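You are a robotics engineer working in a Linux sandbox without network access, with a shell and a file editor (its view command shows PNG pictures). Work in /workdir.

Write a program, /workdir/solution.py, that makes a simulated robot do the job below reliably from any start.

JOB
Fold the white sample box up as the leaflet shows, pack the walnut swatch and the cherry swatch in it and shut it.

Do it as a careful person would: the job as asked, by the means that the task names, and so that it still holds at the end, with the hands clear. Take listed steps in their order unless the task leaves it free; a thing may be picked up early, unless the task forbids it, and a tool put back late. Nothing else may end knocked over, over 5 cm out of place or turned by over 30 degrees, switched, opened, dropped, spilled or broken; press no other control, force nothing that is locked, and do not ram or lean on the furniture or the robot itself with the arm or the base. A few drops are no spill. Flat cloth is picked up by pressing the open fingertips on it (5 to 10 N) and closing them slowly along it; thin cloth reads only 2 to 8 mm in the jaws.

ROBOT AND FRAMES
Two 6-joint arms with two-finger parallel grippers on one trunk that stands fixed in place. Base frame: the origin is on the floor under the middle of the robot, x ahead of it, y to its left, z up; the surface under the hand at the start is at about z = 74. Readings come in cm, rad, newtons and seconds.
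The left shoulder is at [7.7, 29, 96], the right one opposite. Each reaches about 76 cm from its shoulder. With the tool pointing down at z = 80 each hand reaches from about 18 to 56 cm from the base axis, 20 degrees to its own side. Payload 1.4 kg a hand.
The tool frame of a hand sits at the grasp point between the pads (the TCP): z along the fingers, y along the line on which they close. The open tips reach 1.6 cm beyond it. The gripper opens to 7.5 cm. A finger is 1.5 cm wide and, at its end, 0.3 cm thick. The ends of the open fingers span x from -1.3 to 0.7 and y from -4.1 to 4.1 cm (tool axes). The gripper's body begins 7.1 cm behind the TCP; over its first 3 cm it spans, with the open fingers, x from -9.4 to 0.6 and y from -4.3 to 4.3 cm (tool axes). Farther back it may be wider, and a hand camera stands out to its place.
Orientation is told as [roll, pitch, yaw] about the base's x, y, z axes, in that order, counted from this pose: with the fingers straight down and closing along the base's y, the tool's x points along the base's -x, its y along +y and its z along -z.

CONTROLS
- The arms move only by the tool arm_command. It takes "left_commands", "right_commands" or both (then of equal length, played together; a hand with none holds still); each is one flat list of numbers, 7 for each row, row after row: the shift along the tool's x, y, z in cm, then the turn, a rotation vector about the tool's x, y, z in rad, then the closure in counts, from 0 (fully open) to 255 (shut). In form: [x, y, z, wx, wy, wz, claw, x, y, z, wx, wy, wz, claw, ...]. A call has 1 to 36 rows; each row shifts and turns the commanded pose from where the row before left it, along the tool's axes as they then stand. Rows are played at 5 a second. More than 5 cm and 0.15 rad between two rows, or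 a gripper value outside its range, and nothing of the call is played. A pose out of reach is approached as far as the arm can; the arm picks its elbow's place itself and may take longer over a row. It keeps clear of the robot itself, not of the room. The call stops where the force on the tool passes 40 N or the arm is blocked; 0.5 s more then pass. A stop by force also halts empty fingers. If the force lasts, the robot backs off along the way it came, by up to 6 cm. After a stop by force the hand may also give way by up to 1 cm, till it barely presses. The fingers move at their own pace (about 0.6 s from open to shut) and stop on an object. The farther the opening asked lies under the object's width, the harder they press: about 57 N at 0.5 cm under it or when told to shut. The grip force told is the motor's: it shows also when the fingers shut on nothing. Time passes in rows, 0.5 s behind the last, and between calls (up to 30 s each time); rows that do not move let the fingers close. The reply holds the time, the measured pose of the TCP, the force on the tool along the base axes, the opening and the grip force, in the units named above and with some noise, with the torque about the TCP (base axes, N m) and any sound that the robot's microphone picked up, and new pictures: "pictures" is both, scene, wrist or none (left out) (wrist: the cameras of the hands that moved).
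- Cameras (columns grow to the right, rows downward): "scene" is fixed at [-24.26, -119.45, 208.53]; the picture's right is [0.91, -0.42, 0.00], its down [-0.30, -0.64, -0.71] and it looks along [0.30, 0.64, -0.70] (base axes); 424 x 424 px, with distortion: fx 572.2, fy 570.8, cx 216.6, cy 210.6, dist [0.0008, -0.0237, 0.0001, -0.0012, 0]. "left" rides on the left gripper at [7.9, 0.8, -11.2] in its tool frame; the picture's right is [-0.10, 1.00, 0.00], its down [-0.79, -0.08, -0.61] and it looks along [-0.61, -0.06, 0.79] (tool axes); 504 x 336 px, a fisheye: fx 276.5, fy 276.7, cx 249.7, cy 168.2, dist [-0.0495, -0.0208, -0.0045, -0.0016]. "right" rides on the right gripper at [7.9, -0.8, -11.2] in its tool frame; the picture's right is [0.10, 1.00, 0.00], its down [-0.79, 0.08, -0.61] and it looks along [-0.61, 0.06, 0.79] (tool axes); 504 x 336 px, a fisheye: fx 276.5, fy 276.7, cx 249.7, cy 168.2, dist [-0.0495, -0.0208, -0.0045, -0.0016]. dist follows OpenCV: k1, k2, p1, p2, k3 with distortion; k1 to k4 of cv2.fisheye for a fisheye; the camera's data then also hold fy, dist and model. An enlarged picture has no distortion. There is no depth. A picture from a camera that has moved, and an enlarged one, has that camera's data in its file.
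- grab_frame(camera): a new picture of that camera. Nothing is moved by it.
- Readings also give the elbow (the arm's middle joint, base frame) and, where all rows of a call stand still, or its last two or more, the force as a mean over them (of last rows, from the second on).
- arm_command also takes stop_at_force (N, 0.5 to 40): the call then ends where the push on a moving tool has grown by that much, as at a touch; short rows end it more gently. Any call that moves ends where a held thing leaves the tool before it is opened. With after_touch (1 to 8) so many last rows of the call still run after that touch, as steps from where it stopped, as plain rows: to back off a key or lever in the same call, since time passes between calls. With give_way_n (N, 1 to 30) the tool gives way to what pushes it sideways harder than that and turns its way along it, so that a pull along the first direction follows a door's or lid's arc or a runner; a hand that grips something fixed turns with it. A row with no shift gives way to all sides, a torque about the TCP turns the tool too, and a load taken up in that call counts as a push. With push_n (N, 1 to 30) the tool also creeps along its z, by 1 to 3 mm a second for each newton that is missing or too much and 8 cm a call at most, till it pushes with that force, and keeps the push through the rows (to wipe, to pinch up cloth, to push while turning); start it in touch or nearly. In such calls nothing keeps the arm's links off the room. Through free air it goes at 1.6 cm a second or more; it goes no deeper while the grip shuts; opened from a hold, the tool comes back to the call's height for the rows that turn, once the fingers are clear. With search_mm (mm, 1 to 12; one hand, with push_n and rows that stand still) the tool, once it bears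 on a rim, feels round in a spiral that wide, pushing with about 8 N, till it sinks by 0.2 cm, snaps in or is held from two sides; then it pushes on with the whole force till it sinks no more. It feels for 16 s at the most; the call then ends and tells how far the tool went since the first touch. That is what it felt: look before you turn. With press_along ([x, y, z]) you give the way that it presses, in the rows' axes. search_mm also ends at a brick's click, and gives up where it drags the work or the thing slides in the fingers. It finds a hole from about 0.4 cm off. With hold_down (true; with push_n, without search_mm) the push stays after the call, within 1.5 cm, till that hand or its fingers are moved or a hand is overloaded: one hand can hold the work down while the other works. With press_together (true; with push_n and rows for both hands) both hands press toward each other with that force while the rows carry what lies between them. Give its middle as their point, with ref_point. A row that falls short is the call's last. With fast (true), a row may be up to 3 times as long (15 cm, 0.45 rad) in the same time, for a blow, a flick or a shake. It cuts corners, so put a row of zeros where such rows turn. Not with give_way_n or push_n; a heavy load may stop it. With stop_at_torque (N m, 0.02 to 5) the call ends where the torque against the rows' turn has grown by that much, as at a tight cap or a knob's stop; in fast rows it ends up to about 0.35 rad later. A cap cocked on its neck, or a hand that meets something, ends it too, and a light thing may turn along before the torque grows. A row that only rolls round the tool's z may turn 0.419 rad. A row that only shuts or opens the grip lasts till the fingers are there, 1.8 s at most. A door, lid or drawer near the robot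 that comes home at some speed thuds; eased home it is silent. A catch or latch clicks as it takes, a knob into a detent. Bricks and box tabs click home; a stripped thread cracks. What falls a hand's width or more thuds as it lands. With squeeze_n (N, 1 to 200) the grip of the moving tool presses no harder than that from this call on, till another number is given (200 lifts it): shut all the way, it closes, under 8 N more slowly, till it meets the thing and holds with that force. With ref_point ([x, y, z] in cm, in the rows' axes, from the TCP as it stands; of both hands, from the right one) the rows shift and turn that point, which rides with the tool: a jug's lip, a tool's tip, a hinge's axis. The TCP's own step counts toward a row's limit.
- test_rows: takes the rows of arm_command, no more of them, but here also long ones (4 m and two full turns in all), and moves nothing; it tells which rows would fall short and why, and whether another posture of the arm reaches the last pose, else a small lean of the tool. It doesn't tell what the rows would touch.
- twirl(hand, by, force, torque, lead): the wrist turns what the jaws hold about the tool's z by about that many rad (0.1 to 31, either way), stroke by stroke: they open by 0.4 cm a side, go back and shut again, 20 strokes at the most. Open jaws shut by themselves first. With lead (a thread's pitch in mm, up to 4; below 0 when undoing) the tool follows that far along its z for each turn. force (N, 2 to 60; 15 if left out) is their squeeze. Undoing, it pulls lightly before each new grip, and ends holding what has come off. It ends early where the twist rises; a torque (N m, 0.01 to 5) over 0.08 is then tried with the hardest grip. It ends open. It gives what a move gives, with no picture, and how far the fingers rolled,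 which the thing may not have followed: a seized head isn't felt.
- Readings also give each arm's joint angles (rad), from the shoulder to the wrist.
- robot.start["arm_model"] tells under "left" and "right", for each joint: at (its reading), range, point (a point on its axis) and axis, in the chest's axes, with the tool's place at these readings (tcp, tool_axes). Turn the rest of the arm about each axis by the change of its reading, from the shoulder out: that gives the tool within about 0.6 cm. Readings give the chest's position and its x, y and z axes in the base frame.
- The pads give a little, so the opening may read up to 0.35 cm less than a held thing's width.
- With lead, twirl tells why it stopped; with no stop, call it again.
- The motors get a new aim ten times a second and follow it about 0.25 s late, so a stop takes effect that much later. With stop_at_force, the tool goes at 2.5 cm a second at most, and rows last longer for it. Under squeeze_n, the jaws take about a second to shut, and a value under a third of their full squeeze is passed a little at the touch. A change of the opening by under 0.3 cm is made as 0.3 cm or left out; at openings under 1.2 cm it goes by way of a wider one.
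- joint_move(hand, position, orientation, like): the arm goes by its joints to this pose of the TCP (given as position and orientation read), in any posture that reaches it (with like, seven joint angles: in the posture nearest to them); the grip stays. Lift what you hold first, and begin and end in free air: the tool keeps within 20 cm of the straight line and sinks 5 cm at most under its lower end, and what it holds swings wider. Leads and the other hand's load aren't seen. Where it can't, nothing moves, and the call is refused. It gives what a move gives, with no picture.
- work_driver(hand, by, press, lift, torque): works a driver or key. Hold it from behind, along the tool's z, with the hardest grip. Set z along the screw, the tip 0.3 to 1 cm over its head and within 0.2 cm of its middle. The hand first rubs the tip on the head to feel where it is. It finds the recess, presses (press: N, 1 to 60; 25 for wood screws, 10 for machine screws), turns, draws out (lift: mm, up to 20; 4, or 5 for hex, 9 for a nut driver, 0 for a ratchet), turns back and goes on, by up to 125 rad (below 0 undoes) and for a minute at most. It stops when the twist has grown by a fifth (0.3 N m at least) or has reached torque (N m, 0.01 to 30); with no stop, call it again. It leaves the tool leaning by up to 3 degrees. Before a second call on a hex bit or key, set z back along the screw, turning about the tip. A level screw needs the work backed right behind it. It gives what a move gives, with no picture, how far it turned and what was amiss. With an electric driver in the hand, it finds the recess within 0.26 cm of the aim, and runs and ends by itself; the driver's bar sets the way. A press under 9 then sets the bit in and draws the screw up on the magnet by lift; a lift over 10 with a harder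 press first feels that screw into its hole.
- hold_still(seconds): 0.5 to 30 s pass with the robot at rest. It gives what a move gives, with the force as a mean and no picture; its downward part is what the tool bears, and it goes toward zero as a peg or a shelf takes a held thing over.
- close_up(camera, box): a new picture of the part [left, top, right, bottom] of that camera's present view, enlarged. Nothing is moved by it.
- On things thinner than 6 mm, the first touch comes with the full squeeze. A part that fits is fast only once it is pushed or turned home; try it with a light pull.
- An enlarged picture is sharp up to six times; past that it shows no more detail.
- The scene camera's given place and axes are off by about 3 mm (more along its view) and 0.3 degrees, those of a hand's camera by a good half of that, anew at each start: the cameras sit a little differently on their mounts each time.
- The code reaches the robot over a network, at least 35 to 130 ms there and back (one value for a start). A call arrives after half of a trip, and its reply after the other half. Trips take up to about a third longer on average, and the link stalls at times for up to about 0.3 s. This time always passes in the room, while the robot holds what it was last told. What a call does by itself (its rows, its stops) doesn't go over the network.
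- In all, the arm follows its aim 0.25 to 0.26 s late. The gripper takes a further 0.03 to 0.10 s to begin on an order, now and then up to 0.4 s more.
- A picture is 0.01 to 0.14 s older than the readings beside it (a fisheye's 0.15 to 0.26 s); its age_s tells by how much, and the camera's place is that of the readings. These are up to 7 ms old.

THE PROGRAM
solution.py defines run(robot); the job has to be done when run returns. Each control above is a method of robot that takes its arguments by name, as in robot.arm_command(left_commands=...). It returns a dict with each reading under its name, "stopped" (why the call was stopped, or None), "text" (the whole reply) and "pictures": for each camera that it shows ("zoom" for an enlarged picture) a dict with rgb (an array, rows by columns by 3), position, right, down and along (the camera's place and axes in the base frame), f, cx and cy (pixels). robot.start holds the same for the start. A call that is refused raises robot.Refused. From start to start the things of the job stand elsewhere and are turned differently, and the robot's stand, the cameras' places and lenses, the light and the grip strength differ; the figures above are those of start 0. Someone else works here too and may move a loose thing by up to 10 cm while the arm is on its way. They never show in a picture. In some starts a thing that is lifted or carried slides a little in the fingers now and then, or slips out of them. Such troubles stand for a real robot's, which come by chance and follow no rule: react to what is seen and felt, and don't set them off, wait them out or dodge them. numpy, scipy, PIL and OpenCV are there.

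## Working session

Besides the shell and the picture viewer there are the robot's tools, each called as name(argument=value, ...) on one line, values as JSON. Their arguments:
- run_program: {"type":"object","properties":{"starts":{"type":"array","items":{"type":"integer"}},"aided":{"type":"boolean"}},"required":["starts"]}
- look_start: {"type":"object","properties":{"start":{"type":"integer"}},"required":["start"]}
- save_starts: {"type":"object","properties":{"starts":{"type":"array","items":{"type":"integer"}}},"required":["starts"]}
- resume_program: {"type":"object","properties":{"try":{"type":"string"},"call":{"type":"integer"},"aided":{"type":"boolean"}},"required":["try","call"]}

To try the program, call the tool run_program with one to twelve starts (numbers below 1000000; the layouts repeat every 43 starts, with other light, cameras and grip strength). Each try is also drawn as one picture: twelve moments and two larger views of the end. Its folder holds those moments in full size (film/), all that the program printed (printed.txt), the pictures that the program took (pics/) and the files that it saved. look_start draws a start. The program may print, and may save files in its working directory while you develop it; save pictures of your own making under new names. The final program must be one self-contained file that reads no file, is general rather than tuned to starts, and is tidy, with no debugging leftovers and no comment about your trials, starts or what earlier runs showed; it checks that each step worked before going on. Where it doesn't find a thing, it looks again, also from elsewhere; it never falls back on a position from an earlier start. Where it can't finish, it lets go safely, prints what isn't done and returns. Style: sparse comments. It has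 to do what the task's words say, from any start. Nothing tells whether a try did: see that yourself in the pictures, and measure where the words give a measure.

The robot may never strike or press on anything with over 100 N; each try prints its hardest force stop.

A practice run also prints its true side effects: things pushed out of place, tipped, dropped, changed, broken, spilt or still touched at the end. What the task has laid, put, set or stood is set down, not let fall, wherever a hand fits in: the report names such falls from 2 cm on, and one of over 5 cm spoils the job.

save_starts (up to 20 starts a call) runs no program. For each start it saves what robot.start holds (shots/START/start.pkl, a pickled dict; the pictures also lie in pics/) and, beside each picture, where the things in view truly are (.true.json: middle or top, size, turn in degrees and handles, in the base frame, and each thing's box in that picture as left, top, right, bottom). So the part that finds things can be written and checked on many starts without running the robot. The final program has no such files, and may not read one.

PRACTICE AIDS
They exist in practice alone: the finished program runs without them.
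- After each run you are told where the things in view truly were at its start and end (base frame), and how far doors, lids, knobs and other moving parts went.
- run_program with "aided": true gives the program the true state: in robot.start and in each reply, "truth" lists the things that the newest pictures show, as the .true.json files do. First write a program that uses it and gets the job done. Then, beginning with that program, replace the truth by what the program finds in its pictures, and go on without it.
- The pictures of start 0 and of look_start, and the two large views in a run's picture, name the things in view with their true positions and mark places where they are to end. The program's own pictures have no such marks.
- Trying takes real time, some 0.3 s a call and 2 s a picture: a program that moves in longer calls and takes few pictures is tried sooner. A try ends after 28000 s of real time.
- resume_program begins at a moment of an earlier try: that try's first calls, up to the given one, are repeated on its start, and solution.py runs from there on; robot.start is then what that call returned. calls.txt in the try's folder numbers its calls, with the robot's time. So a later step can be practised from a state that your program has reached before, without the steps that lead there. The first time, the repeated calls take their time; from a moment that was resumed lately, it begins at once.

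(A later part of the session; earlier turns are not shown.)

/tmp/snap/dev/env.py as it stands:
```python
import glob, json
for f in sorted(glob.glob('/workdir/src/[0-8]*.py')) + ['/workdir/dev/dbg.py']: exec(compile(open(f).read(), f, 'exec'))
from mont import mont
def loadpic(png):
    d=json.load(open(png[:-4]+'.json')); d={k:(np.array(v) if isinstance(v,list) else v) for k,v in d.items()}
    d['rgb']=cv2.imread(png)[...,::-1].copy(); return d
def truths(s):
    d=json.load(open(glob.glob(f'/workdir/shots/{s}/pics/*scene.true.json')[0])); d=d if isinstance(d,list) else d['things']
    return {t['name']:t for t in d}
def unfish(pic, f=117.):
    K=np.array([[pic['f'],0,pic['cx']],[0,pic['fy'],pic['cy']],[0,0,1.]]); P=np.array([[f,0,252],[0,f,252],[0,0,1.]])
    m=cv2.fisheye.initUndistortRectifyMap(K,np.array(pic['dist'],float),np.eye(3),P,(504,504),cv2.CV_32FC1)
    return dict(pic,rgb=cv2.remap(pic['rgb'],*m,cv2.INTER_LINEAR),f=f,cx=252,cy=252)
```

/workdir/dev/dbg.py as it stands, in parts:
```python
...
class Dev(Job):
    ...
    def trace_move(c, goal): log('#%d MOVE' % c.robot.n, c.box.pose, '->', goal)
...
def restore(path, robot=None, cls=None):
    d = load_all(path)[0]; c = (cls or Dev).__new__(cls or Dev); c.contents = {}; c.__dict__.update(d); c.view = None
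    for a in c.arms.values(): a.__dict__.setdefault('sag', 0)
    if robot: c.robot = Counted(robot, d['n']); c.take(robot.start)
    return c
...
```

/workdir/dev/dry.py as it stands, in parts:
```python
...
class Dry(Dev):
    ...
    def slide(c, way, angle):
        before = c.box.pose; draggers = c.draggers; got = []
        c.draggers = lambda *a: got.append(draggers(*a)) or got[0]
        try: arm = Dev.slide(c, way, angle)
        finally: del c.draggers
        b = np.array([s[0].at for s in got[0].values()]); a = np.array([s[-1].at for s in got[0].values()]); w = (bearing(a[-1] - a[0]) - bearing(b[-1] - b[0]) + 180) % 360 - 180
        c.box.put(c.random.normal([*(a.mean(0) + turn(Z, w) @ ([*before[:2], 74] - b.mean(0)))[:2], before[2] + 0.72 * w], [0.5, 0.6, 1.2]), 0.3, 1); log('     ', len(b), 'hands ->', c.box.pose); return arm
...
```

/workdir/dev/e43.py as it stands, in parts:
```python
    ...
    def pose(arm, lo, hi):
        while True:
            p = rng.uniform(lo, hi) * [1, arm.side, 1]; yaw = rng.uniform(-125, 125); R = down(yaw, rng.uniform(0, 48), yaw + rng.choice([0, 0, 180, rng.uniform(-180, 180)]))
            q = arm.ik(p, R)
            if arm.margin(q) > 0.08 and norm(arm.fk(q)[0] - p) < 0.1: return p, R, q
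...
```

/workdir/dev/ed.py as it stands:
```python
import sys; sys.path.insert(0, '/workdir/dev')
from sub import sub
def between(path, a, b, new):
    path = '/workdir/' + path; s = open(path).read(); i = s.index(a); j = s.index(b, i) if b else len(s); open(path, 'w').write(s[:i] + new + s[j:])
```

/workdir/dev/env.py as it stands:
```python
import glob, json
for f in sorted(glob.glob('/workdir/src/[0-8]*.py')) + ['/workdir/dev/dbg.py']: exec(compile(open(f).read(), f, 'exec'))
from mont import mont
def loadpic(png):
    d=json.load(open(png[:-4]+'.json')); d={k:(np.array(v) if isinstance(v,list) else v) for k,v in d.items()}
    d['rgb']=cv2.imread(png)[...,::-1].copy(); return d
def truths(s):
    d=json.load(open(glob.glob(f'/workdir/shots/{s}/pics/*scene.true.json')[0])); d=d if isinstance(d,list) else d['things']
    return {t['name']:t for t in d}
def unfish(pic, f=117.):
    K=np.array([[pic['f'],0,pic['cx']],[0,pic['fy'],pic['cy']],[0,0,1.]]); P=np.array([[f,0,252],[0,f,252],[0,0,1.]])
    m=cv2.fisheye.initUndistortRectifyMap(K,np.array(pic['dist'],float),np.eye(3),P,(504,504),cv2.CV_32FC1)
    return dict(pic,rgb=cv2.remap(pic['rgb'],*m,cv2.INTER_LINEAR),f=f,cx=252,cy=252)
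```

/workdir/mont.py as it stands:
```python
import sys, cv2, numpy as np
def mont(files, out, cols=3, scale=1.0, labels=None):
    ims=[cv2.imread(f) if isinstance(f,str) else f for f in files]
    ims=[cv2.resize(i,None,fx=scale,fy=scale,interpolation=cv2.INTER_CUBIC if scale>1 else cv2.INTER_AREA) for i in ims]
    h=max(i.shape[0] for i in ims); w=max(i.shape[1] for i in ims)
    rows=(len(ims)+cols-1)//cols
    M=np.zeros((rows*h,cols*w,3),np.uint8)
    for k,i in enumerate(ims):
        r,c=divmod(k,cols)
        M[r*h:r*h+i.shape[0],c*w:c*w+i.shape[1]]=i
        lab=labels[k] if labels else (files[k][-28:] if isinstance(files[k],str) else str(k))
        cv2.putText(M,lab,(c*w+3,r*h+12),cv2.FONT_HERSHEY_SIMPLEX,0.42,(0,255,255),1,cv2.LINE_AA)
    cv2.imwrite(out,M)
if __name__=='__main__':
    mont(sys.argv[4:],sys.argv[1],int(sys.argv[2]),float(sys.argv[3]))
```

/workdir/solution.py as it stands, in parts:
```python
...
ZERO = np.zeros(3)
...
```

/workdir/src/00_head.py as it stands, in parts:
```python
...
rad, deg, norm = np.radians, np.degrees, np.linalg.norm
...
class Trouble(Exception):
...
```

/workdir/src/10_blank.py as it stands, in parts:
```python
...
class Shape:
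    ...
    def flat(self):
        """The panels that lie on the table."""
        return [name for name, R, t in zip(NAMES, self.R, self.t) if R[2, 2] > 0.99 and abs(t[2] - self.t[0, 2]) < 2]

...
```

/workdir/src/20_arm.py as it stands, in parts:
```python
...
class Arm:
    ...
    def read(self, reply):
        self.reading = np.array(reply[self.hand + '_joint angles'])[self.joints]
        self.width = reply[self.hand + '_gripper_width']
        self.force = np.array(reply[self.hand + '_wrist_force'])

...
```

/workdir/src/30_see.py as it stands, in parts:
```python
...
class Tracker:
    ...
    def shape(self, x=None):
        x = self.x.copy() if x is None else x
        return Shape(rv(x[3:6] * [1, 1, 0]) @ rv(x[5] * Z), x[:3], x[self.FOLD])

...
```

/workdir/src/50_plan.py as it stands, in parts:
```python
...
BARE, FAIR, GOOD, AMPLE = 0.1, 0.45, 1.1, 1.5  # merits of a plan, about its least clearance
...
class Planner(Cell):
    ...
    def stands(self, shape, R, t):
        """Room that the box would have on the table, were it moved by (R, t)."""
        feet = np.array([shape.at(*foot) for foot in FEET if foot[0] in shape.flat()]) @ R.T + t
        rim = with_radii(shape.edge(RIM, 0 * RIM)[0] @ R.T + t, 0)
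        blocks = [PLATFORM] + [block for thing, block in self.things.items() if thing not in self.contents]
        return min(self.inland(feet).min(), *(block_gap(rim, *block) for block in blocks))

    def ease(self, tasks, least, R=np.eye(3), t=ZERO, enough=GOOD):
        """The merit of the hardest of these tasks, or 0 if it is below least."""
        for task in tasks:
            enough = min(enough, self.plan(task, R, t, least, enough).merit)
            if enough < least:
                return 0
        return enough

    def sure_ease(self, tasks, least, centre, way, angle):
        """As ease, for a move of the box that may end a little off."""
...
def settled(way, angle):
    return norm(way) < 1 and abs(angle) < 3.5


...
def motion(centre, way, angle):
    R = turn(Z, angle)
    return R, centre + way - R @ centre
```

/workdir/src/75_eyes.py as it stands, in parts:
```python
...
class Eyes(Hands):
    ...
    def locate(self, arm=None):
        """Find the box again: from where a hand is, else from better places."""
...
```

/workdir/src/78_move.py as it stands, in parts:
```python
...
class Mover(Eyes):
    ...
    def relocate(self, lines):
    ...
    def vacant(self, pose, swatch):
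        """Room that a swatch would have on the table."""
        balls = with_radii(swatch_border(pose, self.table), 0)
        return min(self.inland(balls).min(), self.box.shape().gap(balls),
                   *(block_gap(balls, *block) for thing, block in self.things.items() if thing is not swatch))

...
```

```bash
cd /workdir && cat /tmp/d1.txt /tmp/d2.txt; ls /tmp/dry/38/st; python3 - <<'E'
import json,glob
d=json.load(open(glob.glob('/workdir/shots/38/pics/*scene.true.json')[0])); d=d if isinstance(d,list) else d['things']
for t in d: print({k:v for k,v in t.items() if k in('name','centre','size','yaw','tilt')})
E
```

```text
38 gave up in ears the near back ear is out of reach
   sim 291 s, real 57 s; MOVE 2 slide 6 CARRY [ 2 NUDGE 0 TROUBLE 8 LIMIT 0 NO GAZE 0
3 finished
   sim 811 s, real 116 s; MOVE 7 slide 11 CARRY [ 4 NUDGE 0 TROUBLE 0 LIMIT 2 NO GAZE 0
30 finished
   sim 727 s, real 121 s; MOVE 4 slide 6 CARRY [ 4 NUDGE 0 TROUBLE 0 LIMIT 0 NO GAZE 0
25 finished
   sim 816 s, real 229 s; MOVE 5 slide 10 CARRY [ 4 NUDGE 0 TROUBLE 0 LIMIT 0 NO GAZE 0
9 finished
   sim 723 s, real 90 s; MOVE 5 slide 7 CARRY [ 3 NUDGE 0 TROUBLE 0 LIMIT 0 NO GAZE 0
11 finished
   sim 811 s, real 116 s; MOVE 5 slide 11 CARRY [ 4 NUDGE 0 TROUBLE 0 LIMIT 2 NO GAZE 0
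31 finished
   sim 764 s, real 179 s; MOVE 5 slide 7 CARRY [ 4 NUDGE 0 TROUBLE 0 LIMIT 1 NO GAZE 0
33 finished
   sim 868 s, real 156 s; MOVE 6 slide 14 CARRY [ 5 NUDGE 1 TROUBLE 0 LIMIT 0 NO GAZE 0
122.pkl
131.pkl
133.pkl
141.pkl
157.pkl
160.pkl
163.pkl
166.pkl
167.pkl
169.pkl
171.pkl
172.pkl
174.pkl
177.pkl
180.pkl
183.pkl
186.pkl
189.pkl
30.pkl
37.pkl
42.pkl
51.pkl
60.pkl
63.pkl
87.pkl
{'name': 'white sample box', 'centre': [28.4, 12.0, 74.1], 'size': [19.3, 16.3, 0.3], 'yaw': -16.0, 'tilt': 0}
{'name': 'walnut swatch', 'centre': [23.8, -9.5, 74.8], 'size': [11.0, 4.8, 1.7], 'yaw': -25.0, 'tilt': 0}
{'name': 'white sample box inside', 'size': [16.6, 12.6], 'yaw': -16.0}
{'name': 'cherry swatch', 'centre': [37.6, -14.1, 74.8], 'size': [11.0, 4.8, 1.7], 'yaw': -27.0, 'tilt': 0}
{'name': 'white sample box right back ear', 'centre': [42.8, 18.8, 74.1]}
{'name': 'white sample box back wall', 'centre': [31.3, 22.2, 74.1]}
{'name': 'white sample box right side', 'centre': [40.0, 8.8, 74.1]}
{'name': 'white sample box right front ear', 'centre': [37.0, -1.6, 74.1]}
{'name': 'white sample box inner wall', 'centre': [24.1, -3.2, 74.1]}
{'name': 'white sample box wall top', 'centre': [24.8, -0.7, 74.1]}
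{'name': 'white sample box front wall', 'centre': [25.6, 1.9, 74.1]}
{'name': 'white sample box right lid wing', 'centre': [44.7, 29.1, 74.1]}
{'name': 'white sample box lid', 'centre': [34.0, 31.8, 74.1]}
{'name': 'leaflet', 'centre': [59.6, 9.4, 87.3], 'size': [42.0, 19.3, 26.5], 'yaw': -81.0, 'tilt': 0}
{'name': 'white sample box left back ear', 'centre': [19.7, 25.4, 74.1]}
{'name': 'white sample box left side', 'centre': [16.9, 15.3, 74.1]}
```

View /workdir/runs/074_start38/pics/000_scene.png

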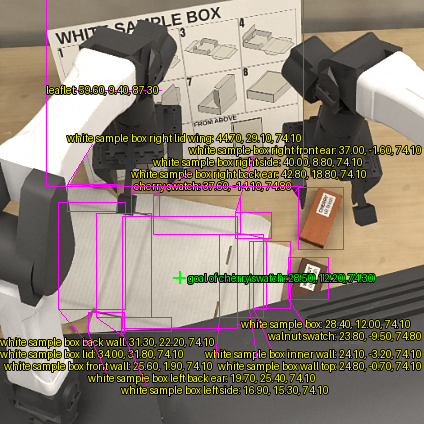

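```bash
cd /workdir && export OMP_NUM_THREADS=1 OPENBLAS_NUM_THREADS=1; cat > dev/m3.py <<'E'
exec(open('dev/env.py').read())
# merit map with the things kept; '#' marks places where the box does not fit
c = restore(sys.argv[1]); shape = c.box.shape()
if os.environ.get('PRE'): exec(os.environ['PRE'])
tasks = eval(sys.argv[2]); tasks = tasks if isinstance(tasks, list) else [tasks]
if os.environ.get('FREE'): c.things = {}
ys = np.arange(-26, 27, 4.); xs = np.arange(25, 48, 2.); rows = [[] for _ in xs]
for yaw in map(float, sys.argv[3:]):
    for row, x in zip(rows, xs):
        s = ''
        for y in ys:
            Rt = motion(shape.t[0], np.array([x, y, shape.t[0, 2]]) - shape.t[0], yaw - c.box.pose[2])
            s += ' #' if c.stands(shape, *Rt) < 0.5 else '%2d' % min(10 * m, 15) if (m := c.ease(tasks, 0.05, *Rt, 1.2)) > 0 else ' .'
        row.append(s)
print('   ', ' | '.join('%-28s' % ('yaw ' + y) for y in sys.argv[3:]))
for x, row in zip(xs, rows): print('%2d ' % x, ' | '.join(row))
E
python3 - /tmp/dry/38/st/167.pkl "turning_in(shape,'near back ear')" -45 -15 0 15 30 < dev/m3.py; python3 - /tmp/dry/38/st/167.pkl "turning_in(shape,'near back ear')" 45 60 75 90 105 < dev/m3.py; FREE=1 python3 - /tmp/dry/38/st/167.pkl "turning_in(shape,'near back ear')" -15 0 30 60 90 < dev/m3.py
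```

```text
    yaw -45                      | yaw -15                      | yaw 0                        | yaw 15                       | yaw 30                      
25   # # # # # # # # # # # # # # |  # # # # # # # # # # # # # # |  # # # # # # # # # # # # # # |  # # # # # # # # # # # # # # |  # # # # # # # # # # # # # #
27   # # # # # # # # # # # # # # |  # # # # # # # # # # # # # # |  # # # # # # # # # # # # # # |  # # # # # # # # # # # # # # |  # # # # # # # # # # # # # #
29   # # # # # # # # # # # # # # |  # # # # # # # # # # # # # # |  # # # # # # # # # # # # # # |  # # # # # # # # # # # # # # |  # # # # # # # # # # # # # #
31   # # # # # # # # # # # # # # |  # # # # # # # # # # # # # # |  # # # # # . . . . . . . . . |  # # # # # # # # # # # # # # |  # # # # # # # # # # # # # #
33   # # # # # # # # # # # # # # |  # # # # # # # # # # # # # # |  # # # # # . . . . . . . . . |  # # # # # # # # # # # # # # |  # # # # # # # # # # # # # #
35   # # # # # # # # # # # # # # |  # # # # # # # # # # # # # 2 |  # # # # # . . # # # . . . . |  # # # # # . . . . . . # # # |  # # . # # # . # # # # # # #
37   # # # # # # # # # # # # # # |  # # # # # # # # # # # # #10 |  # # # # # # # # # # # # 2 # |  # # # # # . . . # # # # # # |  # # # # # # # # # # # # # #
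39   # # # # # # # # # # # # # # |  # # # # # # # # # # # # # 9 |  # # # # # # # # # # # # # # |  # # # # # # # # # # # # # # |  # # # # # # # # # # # # # #
41   # # # # # # # # # # # # # # |  # # # # # # # # # # # # # # |  # # # # # # # # # # # # # # |  # # # # # # # # # # # # # # |  # # # # # # # # # # # # # #
43   # # # # # # # # # # # # # # |  # # # # # # # # # # # # # # |  # # # # # # # # # # # # # # |  # # # # # # # # # # # # # # |  # # # # # # # # # # # # # #
45   # # # # # # # # # # # # # # |  # # # # # # # # # # # # # # |  # # # # # # # # # # # # # # |  # # # # # # # # # # # # # # |  . # # # # # # # # # # # # #
47   # # # # # # # # # # # # # # |  # # # # # # # # # # # # # # |  # # # # # # # # # # # # # # |  # # # # # # # # # # # # # # |  . # # # # # # # # # # # # #
    yaw 45                       | yaw 60                       | yaw 75                       | yaw 90                       | yaw 105                     
25   # # # # # # # # # # # # # # |  # # # # # # # # # # # # # # |  # # # # # # # # # # # # # # |  # # # # # # # # # # # # # # |  # # # # # # # # # # # # # #
27   # # # # # # # # # # # # # # |  # # # # # # # # # # # # # # |  # # # # # # # # # # # # # # |  # # # # # # # # # # # # # # |  # # # # # # # # # # # # # #
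29   # # # # # # # # # # # # # # |  # # # # # # # # # # # # # # |  # # # # # # # # # # # # # # |  # # # # # # # # # # # # # # |  # # # # # # # # # # # # # #
31   # # # # # # # # # # # # # # |  # # # # # # # # # # # # # # |  # # # # # # # # # # # # # # |  # . # # . . . . . . . # # # |  # # # # # # # # # # # # # #
33   # # # # # # # # # # # # # # |  # # # # # # # # # # # # # # |  # # # # # . # # # # # # # # |  # # # # . . . # # # # # # # |  # # # . . . . . # # # # # #
35   # # # # # # # # # # # # # # |  # # # # # # # # # # # # # # |  # # # # # # # # # # # # # # |  # # # # # # # # # # # # # # |  # # # . # # # # # # # # # #
37   # # # # # # # # # # # # # # |  # # # # # # # # # # # # # # |  # # # # # # # # # # # # # # |  # # # # # # # # # # # # # # |  # # # # # # # # # # # # # #
39   # # # # # # # # # # # # # # |  # # # # # # # # # # # # # # |  # # # # # # # # # # # # # # |  # # # # # # # # # # # # # # |  # # # # # # # # # # # # # #
41   # # # # # # # # # # # # # # |  # # # # # # # # # # # # # # |  # # # # # # # # # # # # # # |  # # # # # # # # # # # # # # |  # # # # # # # # # # # # # #
43   # # # # # # # # # # # # # # |  # # # # # # # # # # # # # # |  # # # # # # # # # # # # # # |  # # # # # # # # # # # # # # |  # # # # # # # # # # # # # #
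45   # # # # # # # # # # # # # # |  # # # # # # # # # # # # # # |  # # # # # # # # # # # # # # |  # # # # # # # # # # # # # # |  # # # # # # # # # # # # # #
47   # # # # # # # # # # # # # # |  # # # # # # # # # # # # # # |  # # # # # # # # # # # # # # |  # # # # # # # # # # # # # # |  # # # # # # # # # # # # # #
    yaw -15                      | yaw 0                        | yaw 30                       | yaw 60                       | yaw 90                      
25   # # # # # # # # # # # # # # |  # # # # # # # # # # # # # # |  # # # # # # # # # # # # # # |  # # # # # # # # # # # # # # |  # # # # # # # # # # # # # #
27   # # # # # # # # # # # # # # |  # # # # # # # # # # # # # # |  # # # # # # # # # # # # # # |  # # # # # # # # # # # # # # |  # # # # # # # # # # # # # #
29   # # # # # # # # # # # # # # |  # # # # # # # # # # # # # # |  # # # # # # # # # # # # # # |  # # # # # # # # # # # # # # |  # # # # # # # # # # # # # #
31   # # # # # # # # # # # # # # |  . . . . . . . . . . . . . . |  # # # # # # # # # # # # # # |  # # # # # # # # # # # # # # |  . . . . . . . . . . . . . .
33   # # # # # # # # # # # # # # |  . . . . . . . . . . . . . . |  # # # # # # # # # # # # # # |  # # # # # # # # # # # # # # |  . . . . . . . . . . . . . .
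35  121212121212 4 2 2 2 2 2 2 2 |  . . . . . . . . . . . . . . |  . . . . . . . . . . . . . . |  . . . . . . . . . . . . . . |  . . . . . . . . . . . . . .
37  1212121212121212121212121010 |  6 6 6 6 6 6 6 6 6 2 2 2 2 2 |  . . . . . . . . . . . . . . |  . . . . . . . . . . . . . . |  . . . . . . . . . . . . . .
39  12121212121212121212121210 9 | 1212121212121212 912121210 9 |  . . . . . . . . . . . . . . |  . . . . . . . . . . . . . . |  . . . . . . . . . . . . . .
41  12121212121212121212121110 8 | 121212121212121212121212 9 8 |  . 1 1 1 1 1 1 1 1 1 1 1 0 . |  . . . . . . . . . . . . . . |  . . . . . . . . . . . . . .
43   .121212 91212121212121010 7 | 121212121212121212121211 9 2 |  511111112121212121210 7 0 . |  . . . . . . . . . . . . . . |  . . . . . . . . . . . . . .
45   .121212121212121212121010 2 |  41212121212121212121210 8 2 |  .111111121212121210 8 0 0 . |  . . . . . . . . . . . . . . |  . . . . . . 4 2 3 3 0 . . .
47   . .12121212121212121110 9 . |  .121212121212 9121212 9 2 . |  .111111121212121010 0 0 . . |  . . . . . . . . . . . . . . |  . . . . . . . 5 6 4 3 1 . .
```

```bash
cd /workdir && export OMP_NUM_THREADS=1 OPENBLAS_NUM_THREADS=1; cat /tmp/d1.txt /tmp/d2.txt | tail -14; sed -i 's/ys = np.arange(-26, 27, 4.)/ys = np.arange(*eval(os.environ.get("YS", "-26, 27, 4.")))/' dev/m3.py
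for t in "turning_in(shape,'near back ear')" "turning_in(shape,'far back ear')" "turning_in(shape,'near front ear')" "turning_in(shape,'far front ear')"; do echo "$t"; YS="-2,35,4." python3 - /tmp/dry/38/st/167.pkl "$t" -30 -22 -15 -7 0 10 20 < dev/m3.py | sed -n '1p;5,10p' | sed 's/        |/|/g'; done
```

```text
3 finished
   sim 811 s, real 116 s; MOVE 7 slide 11 CARRY [ 4 NUDGE 0 TROUBLE 0 LIMIT 2 NO GAZE 0
30 finished
   sim 727 s, real 121 s; MOVE 4 slide 6 CARRY [ 4 NUDGE 0 TROUBLE 0 LIMIT 0 NO GAZE 0
25 finished
   sim 816 s, real 229 s; MOVE 5 slide 10 CARRY [ 4 NUDGE 0 TROUBLE 0 LIMIT 0 NO GAZE 0
9 finished
   sim 723 s, real 90 s; MOVE 5 slide 7 CARRY [ 3 NUDGE 0 TROUBLE 0 LIMIT 0 NO GAZE 0
11 finished
   sim 811 s, real 116 s; MOVE 5 slide 11 CARRY [ 4 NUDGE 0 TROUBLE 0 LIMIT 2 NO GAZE 0
31 finished
   sim 764 s, real 179 s; MOVE 5 slide 7 CARRY [ 4 NUDGE 0 TROUBLE 0 LIMIT 1 NO GAZE 0
33 finished
   sim 868 s, real 156 s; MOVE 6 slide 14 CARRY [ 5 NUDGE 1 TROUBLE 0 LIMIT 0 NO GAZE 0
turning_in(shape,'near back ear')
    yaw -30              | yaw -22              | yaw -15              | yaw -7               | yaw 0                | yaw 10               | yaw 20                      
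31   # # # # # # # # # # |  # # # # # # # # # # |  # # # # # # # # # # |  # # # # # # # # # # |  . . . . . . . . . . |  # # # # # # # # # # |  # # # # # # # # # #
33   # # # # # # # # # # |  # # # # # # # # # # |  # # # # # # # # # # |  # # # # . . . . . # |  . . . . . . . . . . |  . . . . . . . . . # |  # # # # # # # # # #
35   # # # # # # # # 1 . |  # # # # # # # 9 3 . |  # # # # # # # 2 2 # |  # # # # # # . . . # |  . # # # . . . . . . |  . . . . . . . # # # |  . . . . # # # # # #
37   # # # # # # # # 1 . |  # # # # # # # 8 2 . |  # # # # # # #10 4 # |  # # # # # # 6 4 5 # |  # # # # # # 2 # # # |  . . . # # # # # # # |  # # # # # # # # # #
39   # # # # # # # # 0 . |  # # # # # # # # 2 . |  # # # # # # # 9 4 # |  # # # # # # # # # # |  # # # # # # # # # # |  # # # # # # # # # # |  # # # # # # # # # #
41   # # # # # # # # # . |  # # # # # # # # # . |  # # # # # # # # # # |  # # # # # # # # # # |  # # # # # # # # # # |  # # # # # # # # # # |  # # # # # # # # # #
turning_in(shape,'far back ear')
    yaw -30              | yaw -22              | yaw -15              | yaw -7               | yaw 0                | yaw 10               | yaw 20                      
31   # # # # # # # # # # |  # # # # # # # # # # |  # # # # # # # # # # |  # # # # # # # # # # | 1212121212121210 5 . |  # # # # # # # # # # |  # # # # # # # # # #
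33   # # # # # # # # # # |  # # # # # # # # # # |  # # # # # # # # # # |  # # # # 5 2 7 7 2 # | 1212121212111210 8 . | 12121212121212 9 4 # |  # # # # # # # # # #
35   # # # # # # # # . . |  # # # # # # # . . . |  # # # # # # # . . # |  # # # # # # . 7 5 # | 12 # # # . . 510 9 . | 12121212121212 # # # | 12121212 # # # # # #
37   # # # # # # # # . . |  # # # # # # # . . . |  # # # # # # # . . # |  # # # # # # . 0 7 # |  # # # # # # . # # # | 1211 6 # # # # # # # |  # # # # # # # # # #
39   # # # # # # # # . . |  # # # # # # # # . . |  # # # # # # # . . # |  # # # # # # # # # # |  # # # # # # # # # # |  # # # # # # # # # # |  # # # # # # # # # #
41   # # # # # # # # # . |  # # # # # # # # # . |  # # # # # # # # # # |  # # # # # # # # # # |  # # # # # # # # # # |  # # # # # # # # # # |  # # # # # # # # # #
turning_in(shape,'near front ear')
    yaw -30              | yaw -22              | yaw -15              | yaw -7               | yaw 0                | yaw 10               | yaw 20                      
31   # # # # # # # # # # |  # # # # # # # # # # |  # # # # # # # # # # |  # # # # # # # # # # |  . . . . . . . . . . |  # # # # # # # # # # |  # # # # # # # # # #
33   # # # # # # # # # # |  # # # # # # # # # # |  # # # # # # # # # # |  # # # # . . . . . # |  . . . . . . . . . . |  . . . . . . . . . # |  # # # # # # # # # #
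35   # # # # # # # # . . |  # # # # # # # . . . |  # # # # # # # . . # |  # # # # # # . . . # |  . # # # . . . . . . |  3 6 6 6 6 6 6 # # # |  8 8 812 # # # # # #
37   # # # # # # # # . . |  # # # # # # # . . . |  # # # # # # # . . # |  # # # # # # . . . # |  # # # # # # 6 # # # |  81212 # # # # # # # |  # # # # # # # # # #
39   # # # # # # # # . . |  # # # # # # # # . . |  # # # # # # # 5 . # |  # # # # # # # # # # |  # # # # # # # # # # |  # # # # # # # # # # |  # # # # # # # # # #
41   # # # # # # # # # . |  # # # # # # # # # . |  # # # # # # # # # # |  # # # # # # # # # # |  # # # # # # # # # # |  # # # # # # # # # # |  # # # # # # # # # #
turning_in(shape,'far front ear')
    yaw -30              | yaw -22              | yaw -15              | yaw -7               | yaw 0                | yaw 10               | yaw 20                      
31   # # # # # # # # # # |  # # # # # # # # # # |  # # # # # # # # # # |  # # # # # # # # # # | 12121212121212 0 . . |  # # # # # # # # # # |  # # # # # # # # # #
33   # # # # # # # # # # |  # # # # # # # # # # |  # # # # # # # # # # |  # # # #12121212 . # | 12121212121212 . . . | 121212121212 . . . # |  # # # # # # # # # #
35   # # # # # # # #12 . |  # # # # # # #12 . . |  # # # # # # #12 . # |  # # # # # #12 . . # | 12 # # #1212 3 . . . | 12121212 7 . . # # # | 12 8 2 . # # # # # #
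37   # # # # # # # # . . |  # # # # # # #12 . . |  # # # # # # # 6 . # |  # # # # # #10 . . # |  # # # # # # . # # # | 10 5 . # # # # # # # |  # # # # # # # # # #
39   # # # # # # # # . . |  # # # # # # # # . . |  # # # # # # # . . # |  # # # # # # # # # # |  # # # # # # # # # # |  # # # # # # # # # # |  # # # # # # # # # #
41   # # # # # # # # # . |  # # # # # # # # # . |  # # # # # # # # # # |  # # # # # # # # # # |  # # # # # # # # # # |  # # # # # # # # # # |  # # # # # # # # # #
```

```bash
cd /workdir && cp -r src old/src_v9 && python3 - <<'E'
exec(open('/workdir/dev/ed.py').read())
between('src/50_plan.py', "    def best_move(self, lines):", "def settled(way, angle):", '''    def course(self, way, angle):
        """Moves from where the box is, the last one given, between which it can be slid straight; None if there are none."""
        shape, goal = self.box.shape(), np.array([*way[:2], angle])
        least = min(self.stands(shape, np.eye(3), ZERO) - 0.3, 0.8)

        def free(a, b):
            return all(self.stands(shape, *motion(shape.t[0], move * [1, 1, 0], move[2])) > least
                       for move in np.linspace(a, b, 3 + int(norm((b - a) * [1, 1, 0.3]) / 3))[1:-1])

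        if free(ZERO, goal):
            return [goal]
        for via in sorted(product((0, 0.5, 1), repeat=3), key=np.std):
            if free(via * goal, via * goal) and free(ZERO, via * goal) and free(via * goal, goal):
                return [via * goal, goal]

    def best_move(self, lines):
        """The course of a small move of the box that brings the first line of tasks well within reach, and more if it can."""
        shape, (*_, yaw), best, score = self.box.shape(), self.box.pose, None, -np.inf
        centre, bonus = shape.t[0], 0.5 * (len(lines) > 1)
        for notch, reach, room in ((15, 22, 1.5), (7.5, 30, 0.7)):
            turns = (np.arange(-45, 76, notch) - yaw + 180) % 360 - 180 if 'lid' in shape.flat() else [0]
            moves = [(np.array([x, y, centre[2]]) - centre, angle)
                     for x, y, angle in product(np.arange(25, 50, 2.), np.arange(-reach, reach + 1, 4.), turns)]
            for cost, way, angle in sorted(((norm(w) / 25 + abs(a) / 50, w, a) for w, a in moves), key=lambda m: m[0]):
                if bonus - cost < score:
                    break
                if settled(way, angle) or self.stands(shape, *(moved := motion(centre, way, angle))) < room:
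                    continue
                merit = self.sure_ease(lines[0], max(BARE, GOOD + (score + cost - bonus) / 2.5), centre, way, angle)
                if merit and (course := self.course(way, angle)):
                    value = 2.5 * (merit - GOOD) - cost + 0.5 * any(self.ease(line, 0.7, *moved, 0.7) for line in lines[1:])
                    if value > score:
                        best, score = course, value
            if score > -2.5:
                break
        if best is None:
            raise Trouble('there is no place for the box where both hands reach it')
        return best


''')
between('src/78_move.py', "    def relocate(self, lines):", "    def vacant(self", '''    def relocate(self, lines):
        for goal in self.box.pose + self.best_move(lines):
            self.trace_move(goal)  # DEV
            for _ in range(8):
                x, y, angle = goal - self.box.pose
                if settled([x, y], angle):
                    break
                self.locate(self.slide(np.array([x, y, 0]), angle))

''')
E
export OMP_NUM_THREADS=1 OPENBLAS_NUM_THREADS=1; timeout 570 python3 - 38 < dev/dry.py; grep -v "eye" /tmp/dry/38/log.txt | cut -c1-200 | sed -n '12,200p' | grep -v " = t=" | head -70;  cat /tmp/d1.txt /tmp/d2.txt | tail -22
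```

```text
38 gave up in wings the near wing is out of reach
   sim 682 s, real 281 s; MOVE 5 slide 13 CARRY [ 2 NUDGE 0 TROUBLE 7 LIMIT 0 NO GAZE 0
#21 MOVE [ 28.4  12.  -16. ] -> [29. 10.  0.]
  #21 slide [ 0.6 -2.   0. ] 16
      2 hands -> [29.06  9.92 -3.71]
  #32 slide [-0.06  0.08  0.  ] 4
      2 hands -> [29.05  9.68 -0.61]
#42 PINCH_UP inner: left ('inner', 1.2, -1, -14) merit 1.50 help None
== sides (real 5 s, cpu 4 s)
#51 PINCH_UP far side: left ('far side', 0, 1, -14) merit 1.50 help None
#60 CARRY_OVER far side: right ('far side', 180, -5.5, -1, 28, (12, 32)) merit 0.86 help (('base', np.float64(-1.5), 6), 25, 7.5, 60, 0, 60)
#87 MOVE [29.05  9.68 -0.61] -> [29. 14. 60.]
  #87 slide [-0.05  4.32  0.  ] 61
      2 hands -> [28.7  11.07 11.49]
  #98 slide [0.3  2.93 0.  ] 49
      2 hands -> [30.17 13.58 45.87]
  #113 slide [-1.17  0.42  0.  ] 14
      2 hands -> [28.47 13.79 56.04]
  #125 slide [0.53 0.21 0.  ] 4
   ROUTE None 2.7 s
   ROUTE None 2.8 s
   ROUTE None 2.4 s
#129 TROUBLE Trouble('no free way for the right arm') t=197  None
#133 PINCH_UP near side: left ('near side', -5.5, -1, -14) merit 1.08 help None
#141 CARRY_OVER near side: right ('near side', 180, -5.5, -1, -14, (12, 12)) merit 0.70 help (('base', np.float64(5.0), 3), 25, 7.5, 180, 28, 180)
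== ears (real 59 s, cpu 39 s)
#167 MOVE [28.47 13.79 56.04] -> [ 37.   26.  -22.5]
  #167 slide [ 8.53 12.21  0.  ] -79
      2 hands -> [36.33 26.63 -1.74]
  #185 slide [ 0.67 -0.63  0.  ] -21
      2 hands -> [ 36.88  26.35 -16.83]
  #197 slide [ 0.12 -0.35  0.  ] -6
      2 hands -> [ 36.54  25.56 -21.49]
#207 TURN_EAR near back ear: left ('near back ear', 1, 24) merit 0.96 help (('base', 0, np.float64(-10.0)), 16, 7.5, 120, 28, 120)
#228 TURN_EAR far front ear: right ('far front ear', -1, 34) merit 1.50 help (('base', -4, np.float64(10.0)), 16, 7.5, 30, 0, 30)
#249 MOVE [ 36.54  25.56 -21.49] -> [35. 18. 15.]
  #249 slide [-1.54 -7.56  0.  ] 36
      2 hands -> [34.84 18.3   5.21]
  #262 slide [ 0.16 -0.3   0.  ] 10
      2 hands -> [35.35 18.89 12.84]
#272 TURN_EAR far back ear: left ('far back ear', -1, 26) merit 1.06 help (('base', 0, np.float64(-10.0)), 16, 7.5, 60, 28, 60)
#293 TURN_EAR near front ear: right ('near front ear', -1, 30) merit 1.50 help (('base', 0, np.float64(10.0)), 16, 7.5, 0, 0, 0)
== front (real 91 s, cpu 60 s)
#318 CARRY_OVER front wall: right (0, -1, 0) merit 1.50 help (('base', 0, 5.5), 25, 0.0, 270, 35, -90)
#338 ROLL_OVER front wall: right (0, -1, 14) merit 1.22 help (('base', 0, 5.5), 25, 0.0, 315, 35, -90)
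#361 LOCK front wall: left (0, -1, 14) merit 1.50 help None
== wings (real 97 s, cpu 64 s)
#373 MOVE [35.35 18.89 12.84] -> [ 31. -14. -15.]
  #373 slide [ -4.35 -32.89   0.  ] -28
      2 hands -> [ 30.85 -14.01  -6.71]
  #391 slide [0.15 0.01 0.  ] -8
      2 hands -> [ 30.54 -14.08 -11.92]
#401 PINCH_UP tuck: left ('tuck', 0, 1, 0) merit 1.50 help None
#409 CARRY_OVER tuck: left ('tuck', 108, -5.5, 1, 0, (24, 24)) merit 1.47 help (('lid', 4.5, 16), 20, 7.5, 0, 0, 0)
#430 TROUBLE Trouble('there is no place for the box where both hands reach it') t=650  None
#434 TROUBLE Trouble('there is no place for the box where both hands reach it') t=658  None
#437 TROUBLE Trouble('there is no place for the box where both hands reach it') t=662  None
#440 TROUBLE Trouble('there is no place for the box where both hands reach it') t=665  None
#443 TROUBLE Trouble('there is no place for the box where both hands reach it') t=669  None
#446 TROUBLE Trouble('there is no place for the box where both hands reach it') t=673  None
GAVE UP in wings Trouble('the near wing is out of reach') t=676  None
END t=682  None
38 gave up in ears the near back ear is out of reach
   sim 291 s, real 57 s; MOVE 2 slide 6 CARRY [ 2 NUDGE 0 TROUBLE 8 LIMIT 0 NO GAZE 0
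3 finished
   sim 811 s, real 116 s; MOVE 7 slide 11 CARRY [ 4 NUDGE 0 TROUBLE 0 LIMIT 2 NO GAZE 0
30 finished
   sim 727 s, real 121 s; MOVE 4 slide 6 CARRY [ 4 NUDGE 0 TROUBLE 0 LIMIT 0 NO GAZE 0
32 finished
   sim 755 s, real 203 s; MOVE 5 slide 7 CARRY [ 4 NUDGE 0 TROUBLE 0 LIMIT 0 NO GAZE 0
25 finished
   sim 816 s, real 229 s; MOVE 5 slide 10 CARRY [ 4 NUDGE 0 TROUBLE 0 LIMIT 0 NO GAZE 0
9 finished
   sim 723 s, real 90 s; MOVE 5 slide 7 CARRY [ 3 NUDGE 0 TROUBLE 0 LIMIT 0 NO GAZE 0
11 finished
   sim 811 s, real 116 s; MOVE 5 slide 11 CARRY [ 4 NUDGE 0 TROUBLE 0 LIMIT 2 NO GAZE 0
31 finished
   sim 764 s, real 179 s; MOVE 5 slide 7 CARRY [ 4 NUDGE 0 TROUBLE 0 LIMIT 1 NO GAZE 0
33 finished
   sim 868 s, real 156 s; MOVE 6 slide 14 CARRY [ 5 NUDGE 1 TROUBLE 0 LIMIT 0 NO GAZE 0
35 finished
   sim 780 s, real 113 s; MOVE 6 slide 11 CARRY [ 3 NUDGE 0 TROUBLE 0 LIMIT 0 NO GAZE 0
37 finished
   sim 829 s, real 173 s; MOVE 6 slide 10 CARRY [ 4 NUDGE 0 TROUBLE 0 LIMIT 1 NO GAZE 0
```

```bash
cd /workdir && export OMP_NUM_THREADS=1 OPENBLAS_NUM_THREADS=1; 
for t in "nipping(shape,'near wing')" "sweeping(shape.folded({'near wing':14}),'near wing',180)" "nipping(shape,'far wing')" "sweeping(shape.folded({'far wing':14}),'far wing',180)"; do echo "$t"; YS="-22,27,4." python3 - /tmp/dry/38/st/430.pkl "$t" -45 -30 -15 0 15 30 < dev/m3.py | sed -n '1p;4,11p' | sed 's/        |/|/g'; done
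```

```text
nipping(shape,'near wing')
    yaw -45              | yaw -30              | yaw -15              | yaw 0                | yaw 15               | yaw 30                      
29   # # # # # # # # # # # # # |  # # # # # # # # # # # # # |  # # # # # # # # # # # # # |  # # . . . . . . . . . . . |  # # # # # # # # # # # # # |  # # # # # # # # # # # # #
31   # # # # # # # # # # # # # |  # # # # # # # # # # #1212 |  . # 2 # # # # # # # . 3 8 |  # # . . . . . . . . . . . |  # . . . . . . . . . . . . |  # . . . . . . . . . . . .
33   # # # # # # # # # # # # # |  # # # # # # # # # # # #12 |  # # # # # # # # # # 5 612 |  # # . . . . . . . . . . . |  # . . . . . . . . . . . . |  # . . . . . . . . . . . .
35   # # # # # # # # # # # # # |  # # # # # # # # # # # #12 |  # # # # # # # # # # #1212 |  # # . . . . # # # . . . 3 |  # # . . . . . . . . . . . |  # # . . . . . . . . . . .
37   # # # # # # # # # # # # # |  # # # # # # # # # # # # # |  # # # # # # # # # # # #12 |  # # . # # # # # # # . . 3 |  # # . . . . . . . . . . . |  # # . . . . . . . . . # #
39   # # # # # # # # # # # # # |  # # # # # # # # # # # # # |  # # # # # # # # # # # #12 |  # # # # # # # # # # # 1 4 |  # # . . . . . . . . # # # |  # # . . . . . # # # # # #
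41   # # # # # # # # # # # # # |  # # # # # # # # # # # # # |  # # # # # # # # # # # # # |  # # # # # # # # # # # # # |  # # . . . . # # # # # # # |  # # # . # # # # # # # # #
43   # # # # # # # # # # # # # |  # # # # # # # # # # # # # |  # # # # # # # # # # # # # |  # # # # # # # # # # # # # |  # # # # # # # # # # # # # |  # # # # # # # # # # # # #
sweeping(shape.folded({'near wing':14}),'near wing',180)
    yaw -45              | yaw -30              | yaw -15              | yaw 0                | yaw 15               | yaw 30                      
29   # # # # # # # # # # # # # |  # # # # # # # # # # # # # |  # # # # # # # # # # # # # |  # # . . . . . . . . . . . |  # # # # # # # # # # # # # |  # # # # # # # # # # # # #
31   # # # # # # # # # # # # # |  # # # # # # # # # # # . . |  1 # 4 # # # # # # # . . . |  # # . . . . . . . . . . . |  # . . . . . . . . . . . . |  # . . . . . . . . . . . .
33   # # # # # # # # # # # # # |  # # # # # # # # # # # # . |  # # # # # # # # # # . . . |  # # . . . . . . . . . . . |  # . . . . . . . . . . . . |  # . . . . . . . . . . . .
35   # # # # # # # # # # # # # |  # # # # # # # # # # # # . |  # # # # # # # # # # # . . |  # # . . . . # # # . . . . |  # # . . . . . . . . . . . |  # # . . . . . . . . . . .
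37   # # # # # # # # # # # # # |  # # # # # # # # # # # # # |  # # # # # # # # # # # # . |  # # . # # # # # # # . . . |  # # . . . . . . . . . . . |  # # . . . . . . . . . # #
39   # # # # # # # # # # # # # |  # # # # # # # # # # # # # |  # # # # # # # # # # # # . |  # # # # # # # # # # # . . |  # # . . . . . . . . # # # |  # # . . . . . # # # # # #
41   # # # # # # # # # # # # # |  # # # # # # # # # # # # # |  # # # # # # # # # # # # # |  # # # # # # # # # # # # # |  # # . . . . # # # # # # # |  # # # . # # # # # # # # #
43   # # # # # # # # # # # # # |  # # # # # # # # # # # # # |  # # # # # # # # # # # # # |  # # # # # # # # # # # # # |  # # # # # # # # # # # # # |  # # # # # # # # # # # # #
nipping(shape,'far wing')
    yaw -45              | yaw -30              | yaw -15              | yaw 0                | yaw 15               | yaw 30                      
29   # # # # # # # # # # # # # |  # # # # # # # # # # # # # |  # # # # # # # # # # # # # |  # #12121210 6 1 . . . 0 3 |  # # # # # # # # # # # # # |  # # # # # # # # # # # # #
31   # # # # # # # # # # # # # |  # # # # # # # # # # # 1 5 |  . # . # # # # # # # . . 2 |  # #121210 7 3 1 . . . . . |  #1212121212121210 3 . . . |  # . . . . . . . . . . . .
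33   # # # # # # # # # # # # # |  # # # # # # # # # # # # 0 |  # # # # # # # # # # . . . |  # #1110 7 4 1 . . . . . . |  #12121212121212 8 1 . . . |  # . . . . . . . . . . . .
35   # # # # # # # # # # # # # |  # # # # # # # # # # # # . |  # # # # # # # # # # # . . |  # # 8 6 1 . # # # . . . . |  # #121212121211 5 1 . . . |  # # 9 91010 9 8 5 1 1 . .
37   # # # # # # # # # # # # # |  # # # # # # # # # # # # # |  # # # # # # # # # # # # . |  # # . # # # # # # # . . . |  # #12111212 8 3 . . . . . |  # #1212121212121212 7 # #
39   # # # # # # # # # # # # # |  # # # # # # # # # # # # # |  # # # # # # # # # # # # . |  # # # # # # # # # # # . . |  # #10 8 6 2 . . . . # # # |  # #1212121212 # # # # # #
41   # # # # # # # # # # # # # |  # # # # # # # # # # # # # |  # # # # # # # # # # # # # |  # # # # # # # # # # # # # |  # # 4 . . . # # # # # # # |  # # #12 # # # # # # # # #
43   # # # # # # # # # # # # # |  # # # # # # # # # # # # # |  # # # # # # # # # # # # # |  # # # # # # # # # # # # # |  # # # # # # # # # # # # # |  # # # # # # # # # # # # #
sweeping(shape.folded({'far wing':14}),'far wing',180)
    yaw -45              | yaw -30              | yaw -15              | yaw 0                | yaw 15               | yaw 30                      
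29   # # # # # # # # # # # # # |  # # # # # # # # # # # # # |  # # # # # # # # # # # # # |  # # . . . . . . . . . . . |  # # # # # # # # # # # # # |  # # # # # # # # # # # # #
31   # # # # # # # # # # # # # |  # # # # # # # # # # # . . |  4 # . # # # # # # # . . . |  # # 6 . . . 5 . . . . . . |  # . . . . . . . . . . . . |  # . . . . . . . . . . . .
33   # # # # # # # # # # # # # |  # # # # # # # # # # # # . |  # # # # # # # # # # . . . |  # # . . . . . . . . . . . |  # . . . . . . . . . . . . |  # . . . . . . . . . . . .
35   # # # # # # # # # # # # # |  # # # # # # # # # # # # . |  # # # # # # # # # # # . . |  # # . . . . # # # . . . . |  # # . . . 7 6 . . . . . . |  # # . . . . . . . . . . .
37   # # # # # # # # # # # # # |  # # # # # # # # # # # # # |  # # # # # # # # # # # # . |  # # . # # # # # # # . . . |  # # 3 2 4 7 5 . . . . . . |  # # . . . . . . . . . # #
39   # # # # # # # # # # # # # |  # # # # # # # # # # # # # |  # # # # # # # # # # # # . |  # # # # # # # # # # # . . |  # # . 1 1 . 4 . . . # # # |  # # . 1 3 . . # # # # # #
41   # # # # # # # # # # # # # |  # # # # # # # # # # # # # |  # # # # # # # # # # # # # |  # # # # # # # # # # # # # |  # # . . . . # # # # # # # |  # # # 6 # # # # # # # # #
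43   # # # # # # # # # # # # # |  # # # # # # # # # # # # # |  # # # # # # # # # # # # # |  # # # # # # # # # # # # # |  # # # # # # # # # # # # # |  # # # # # # # # # # # # #
```

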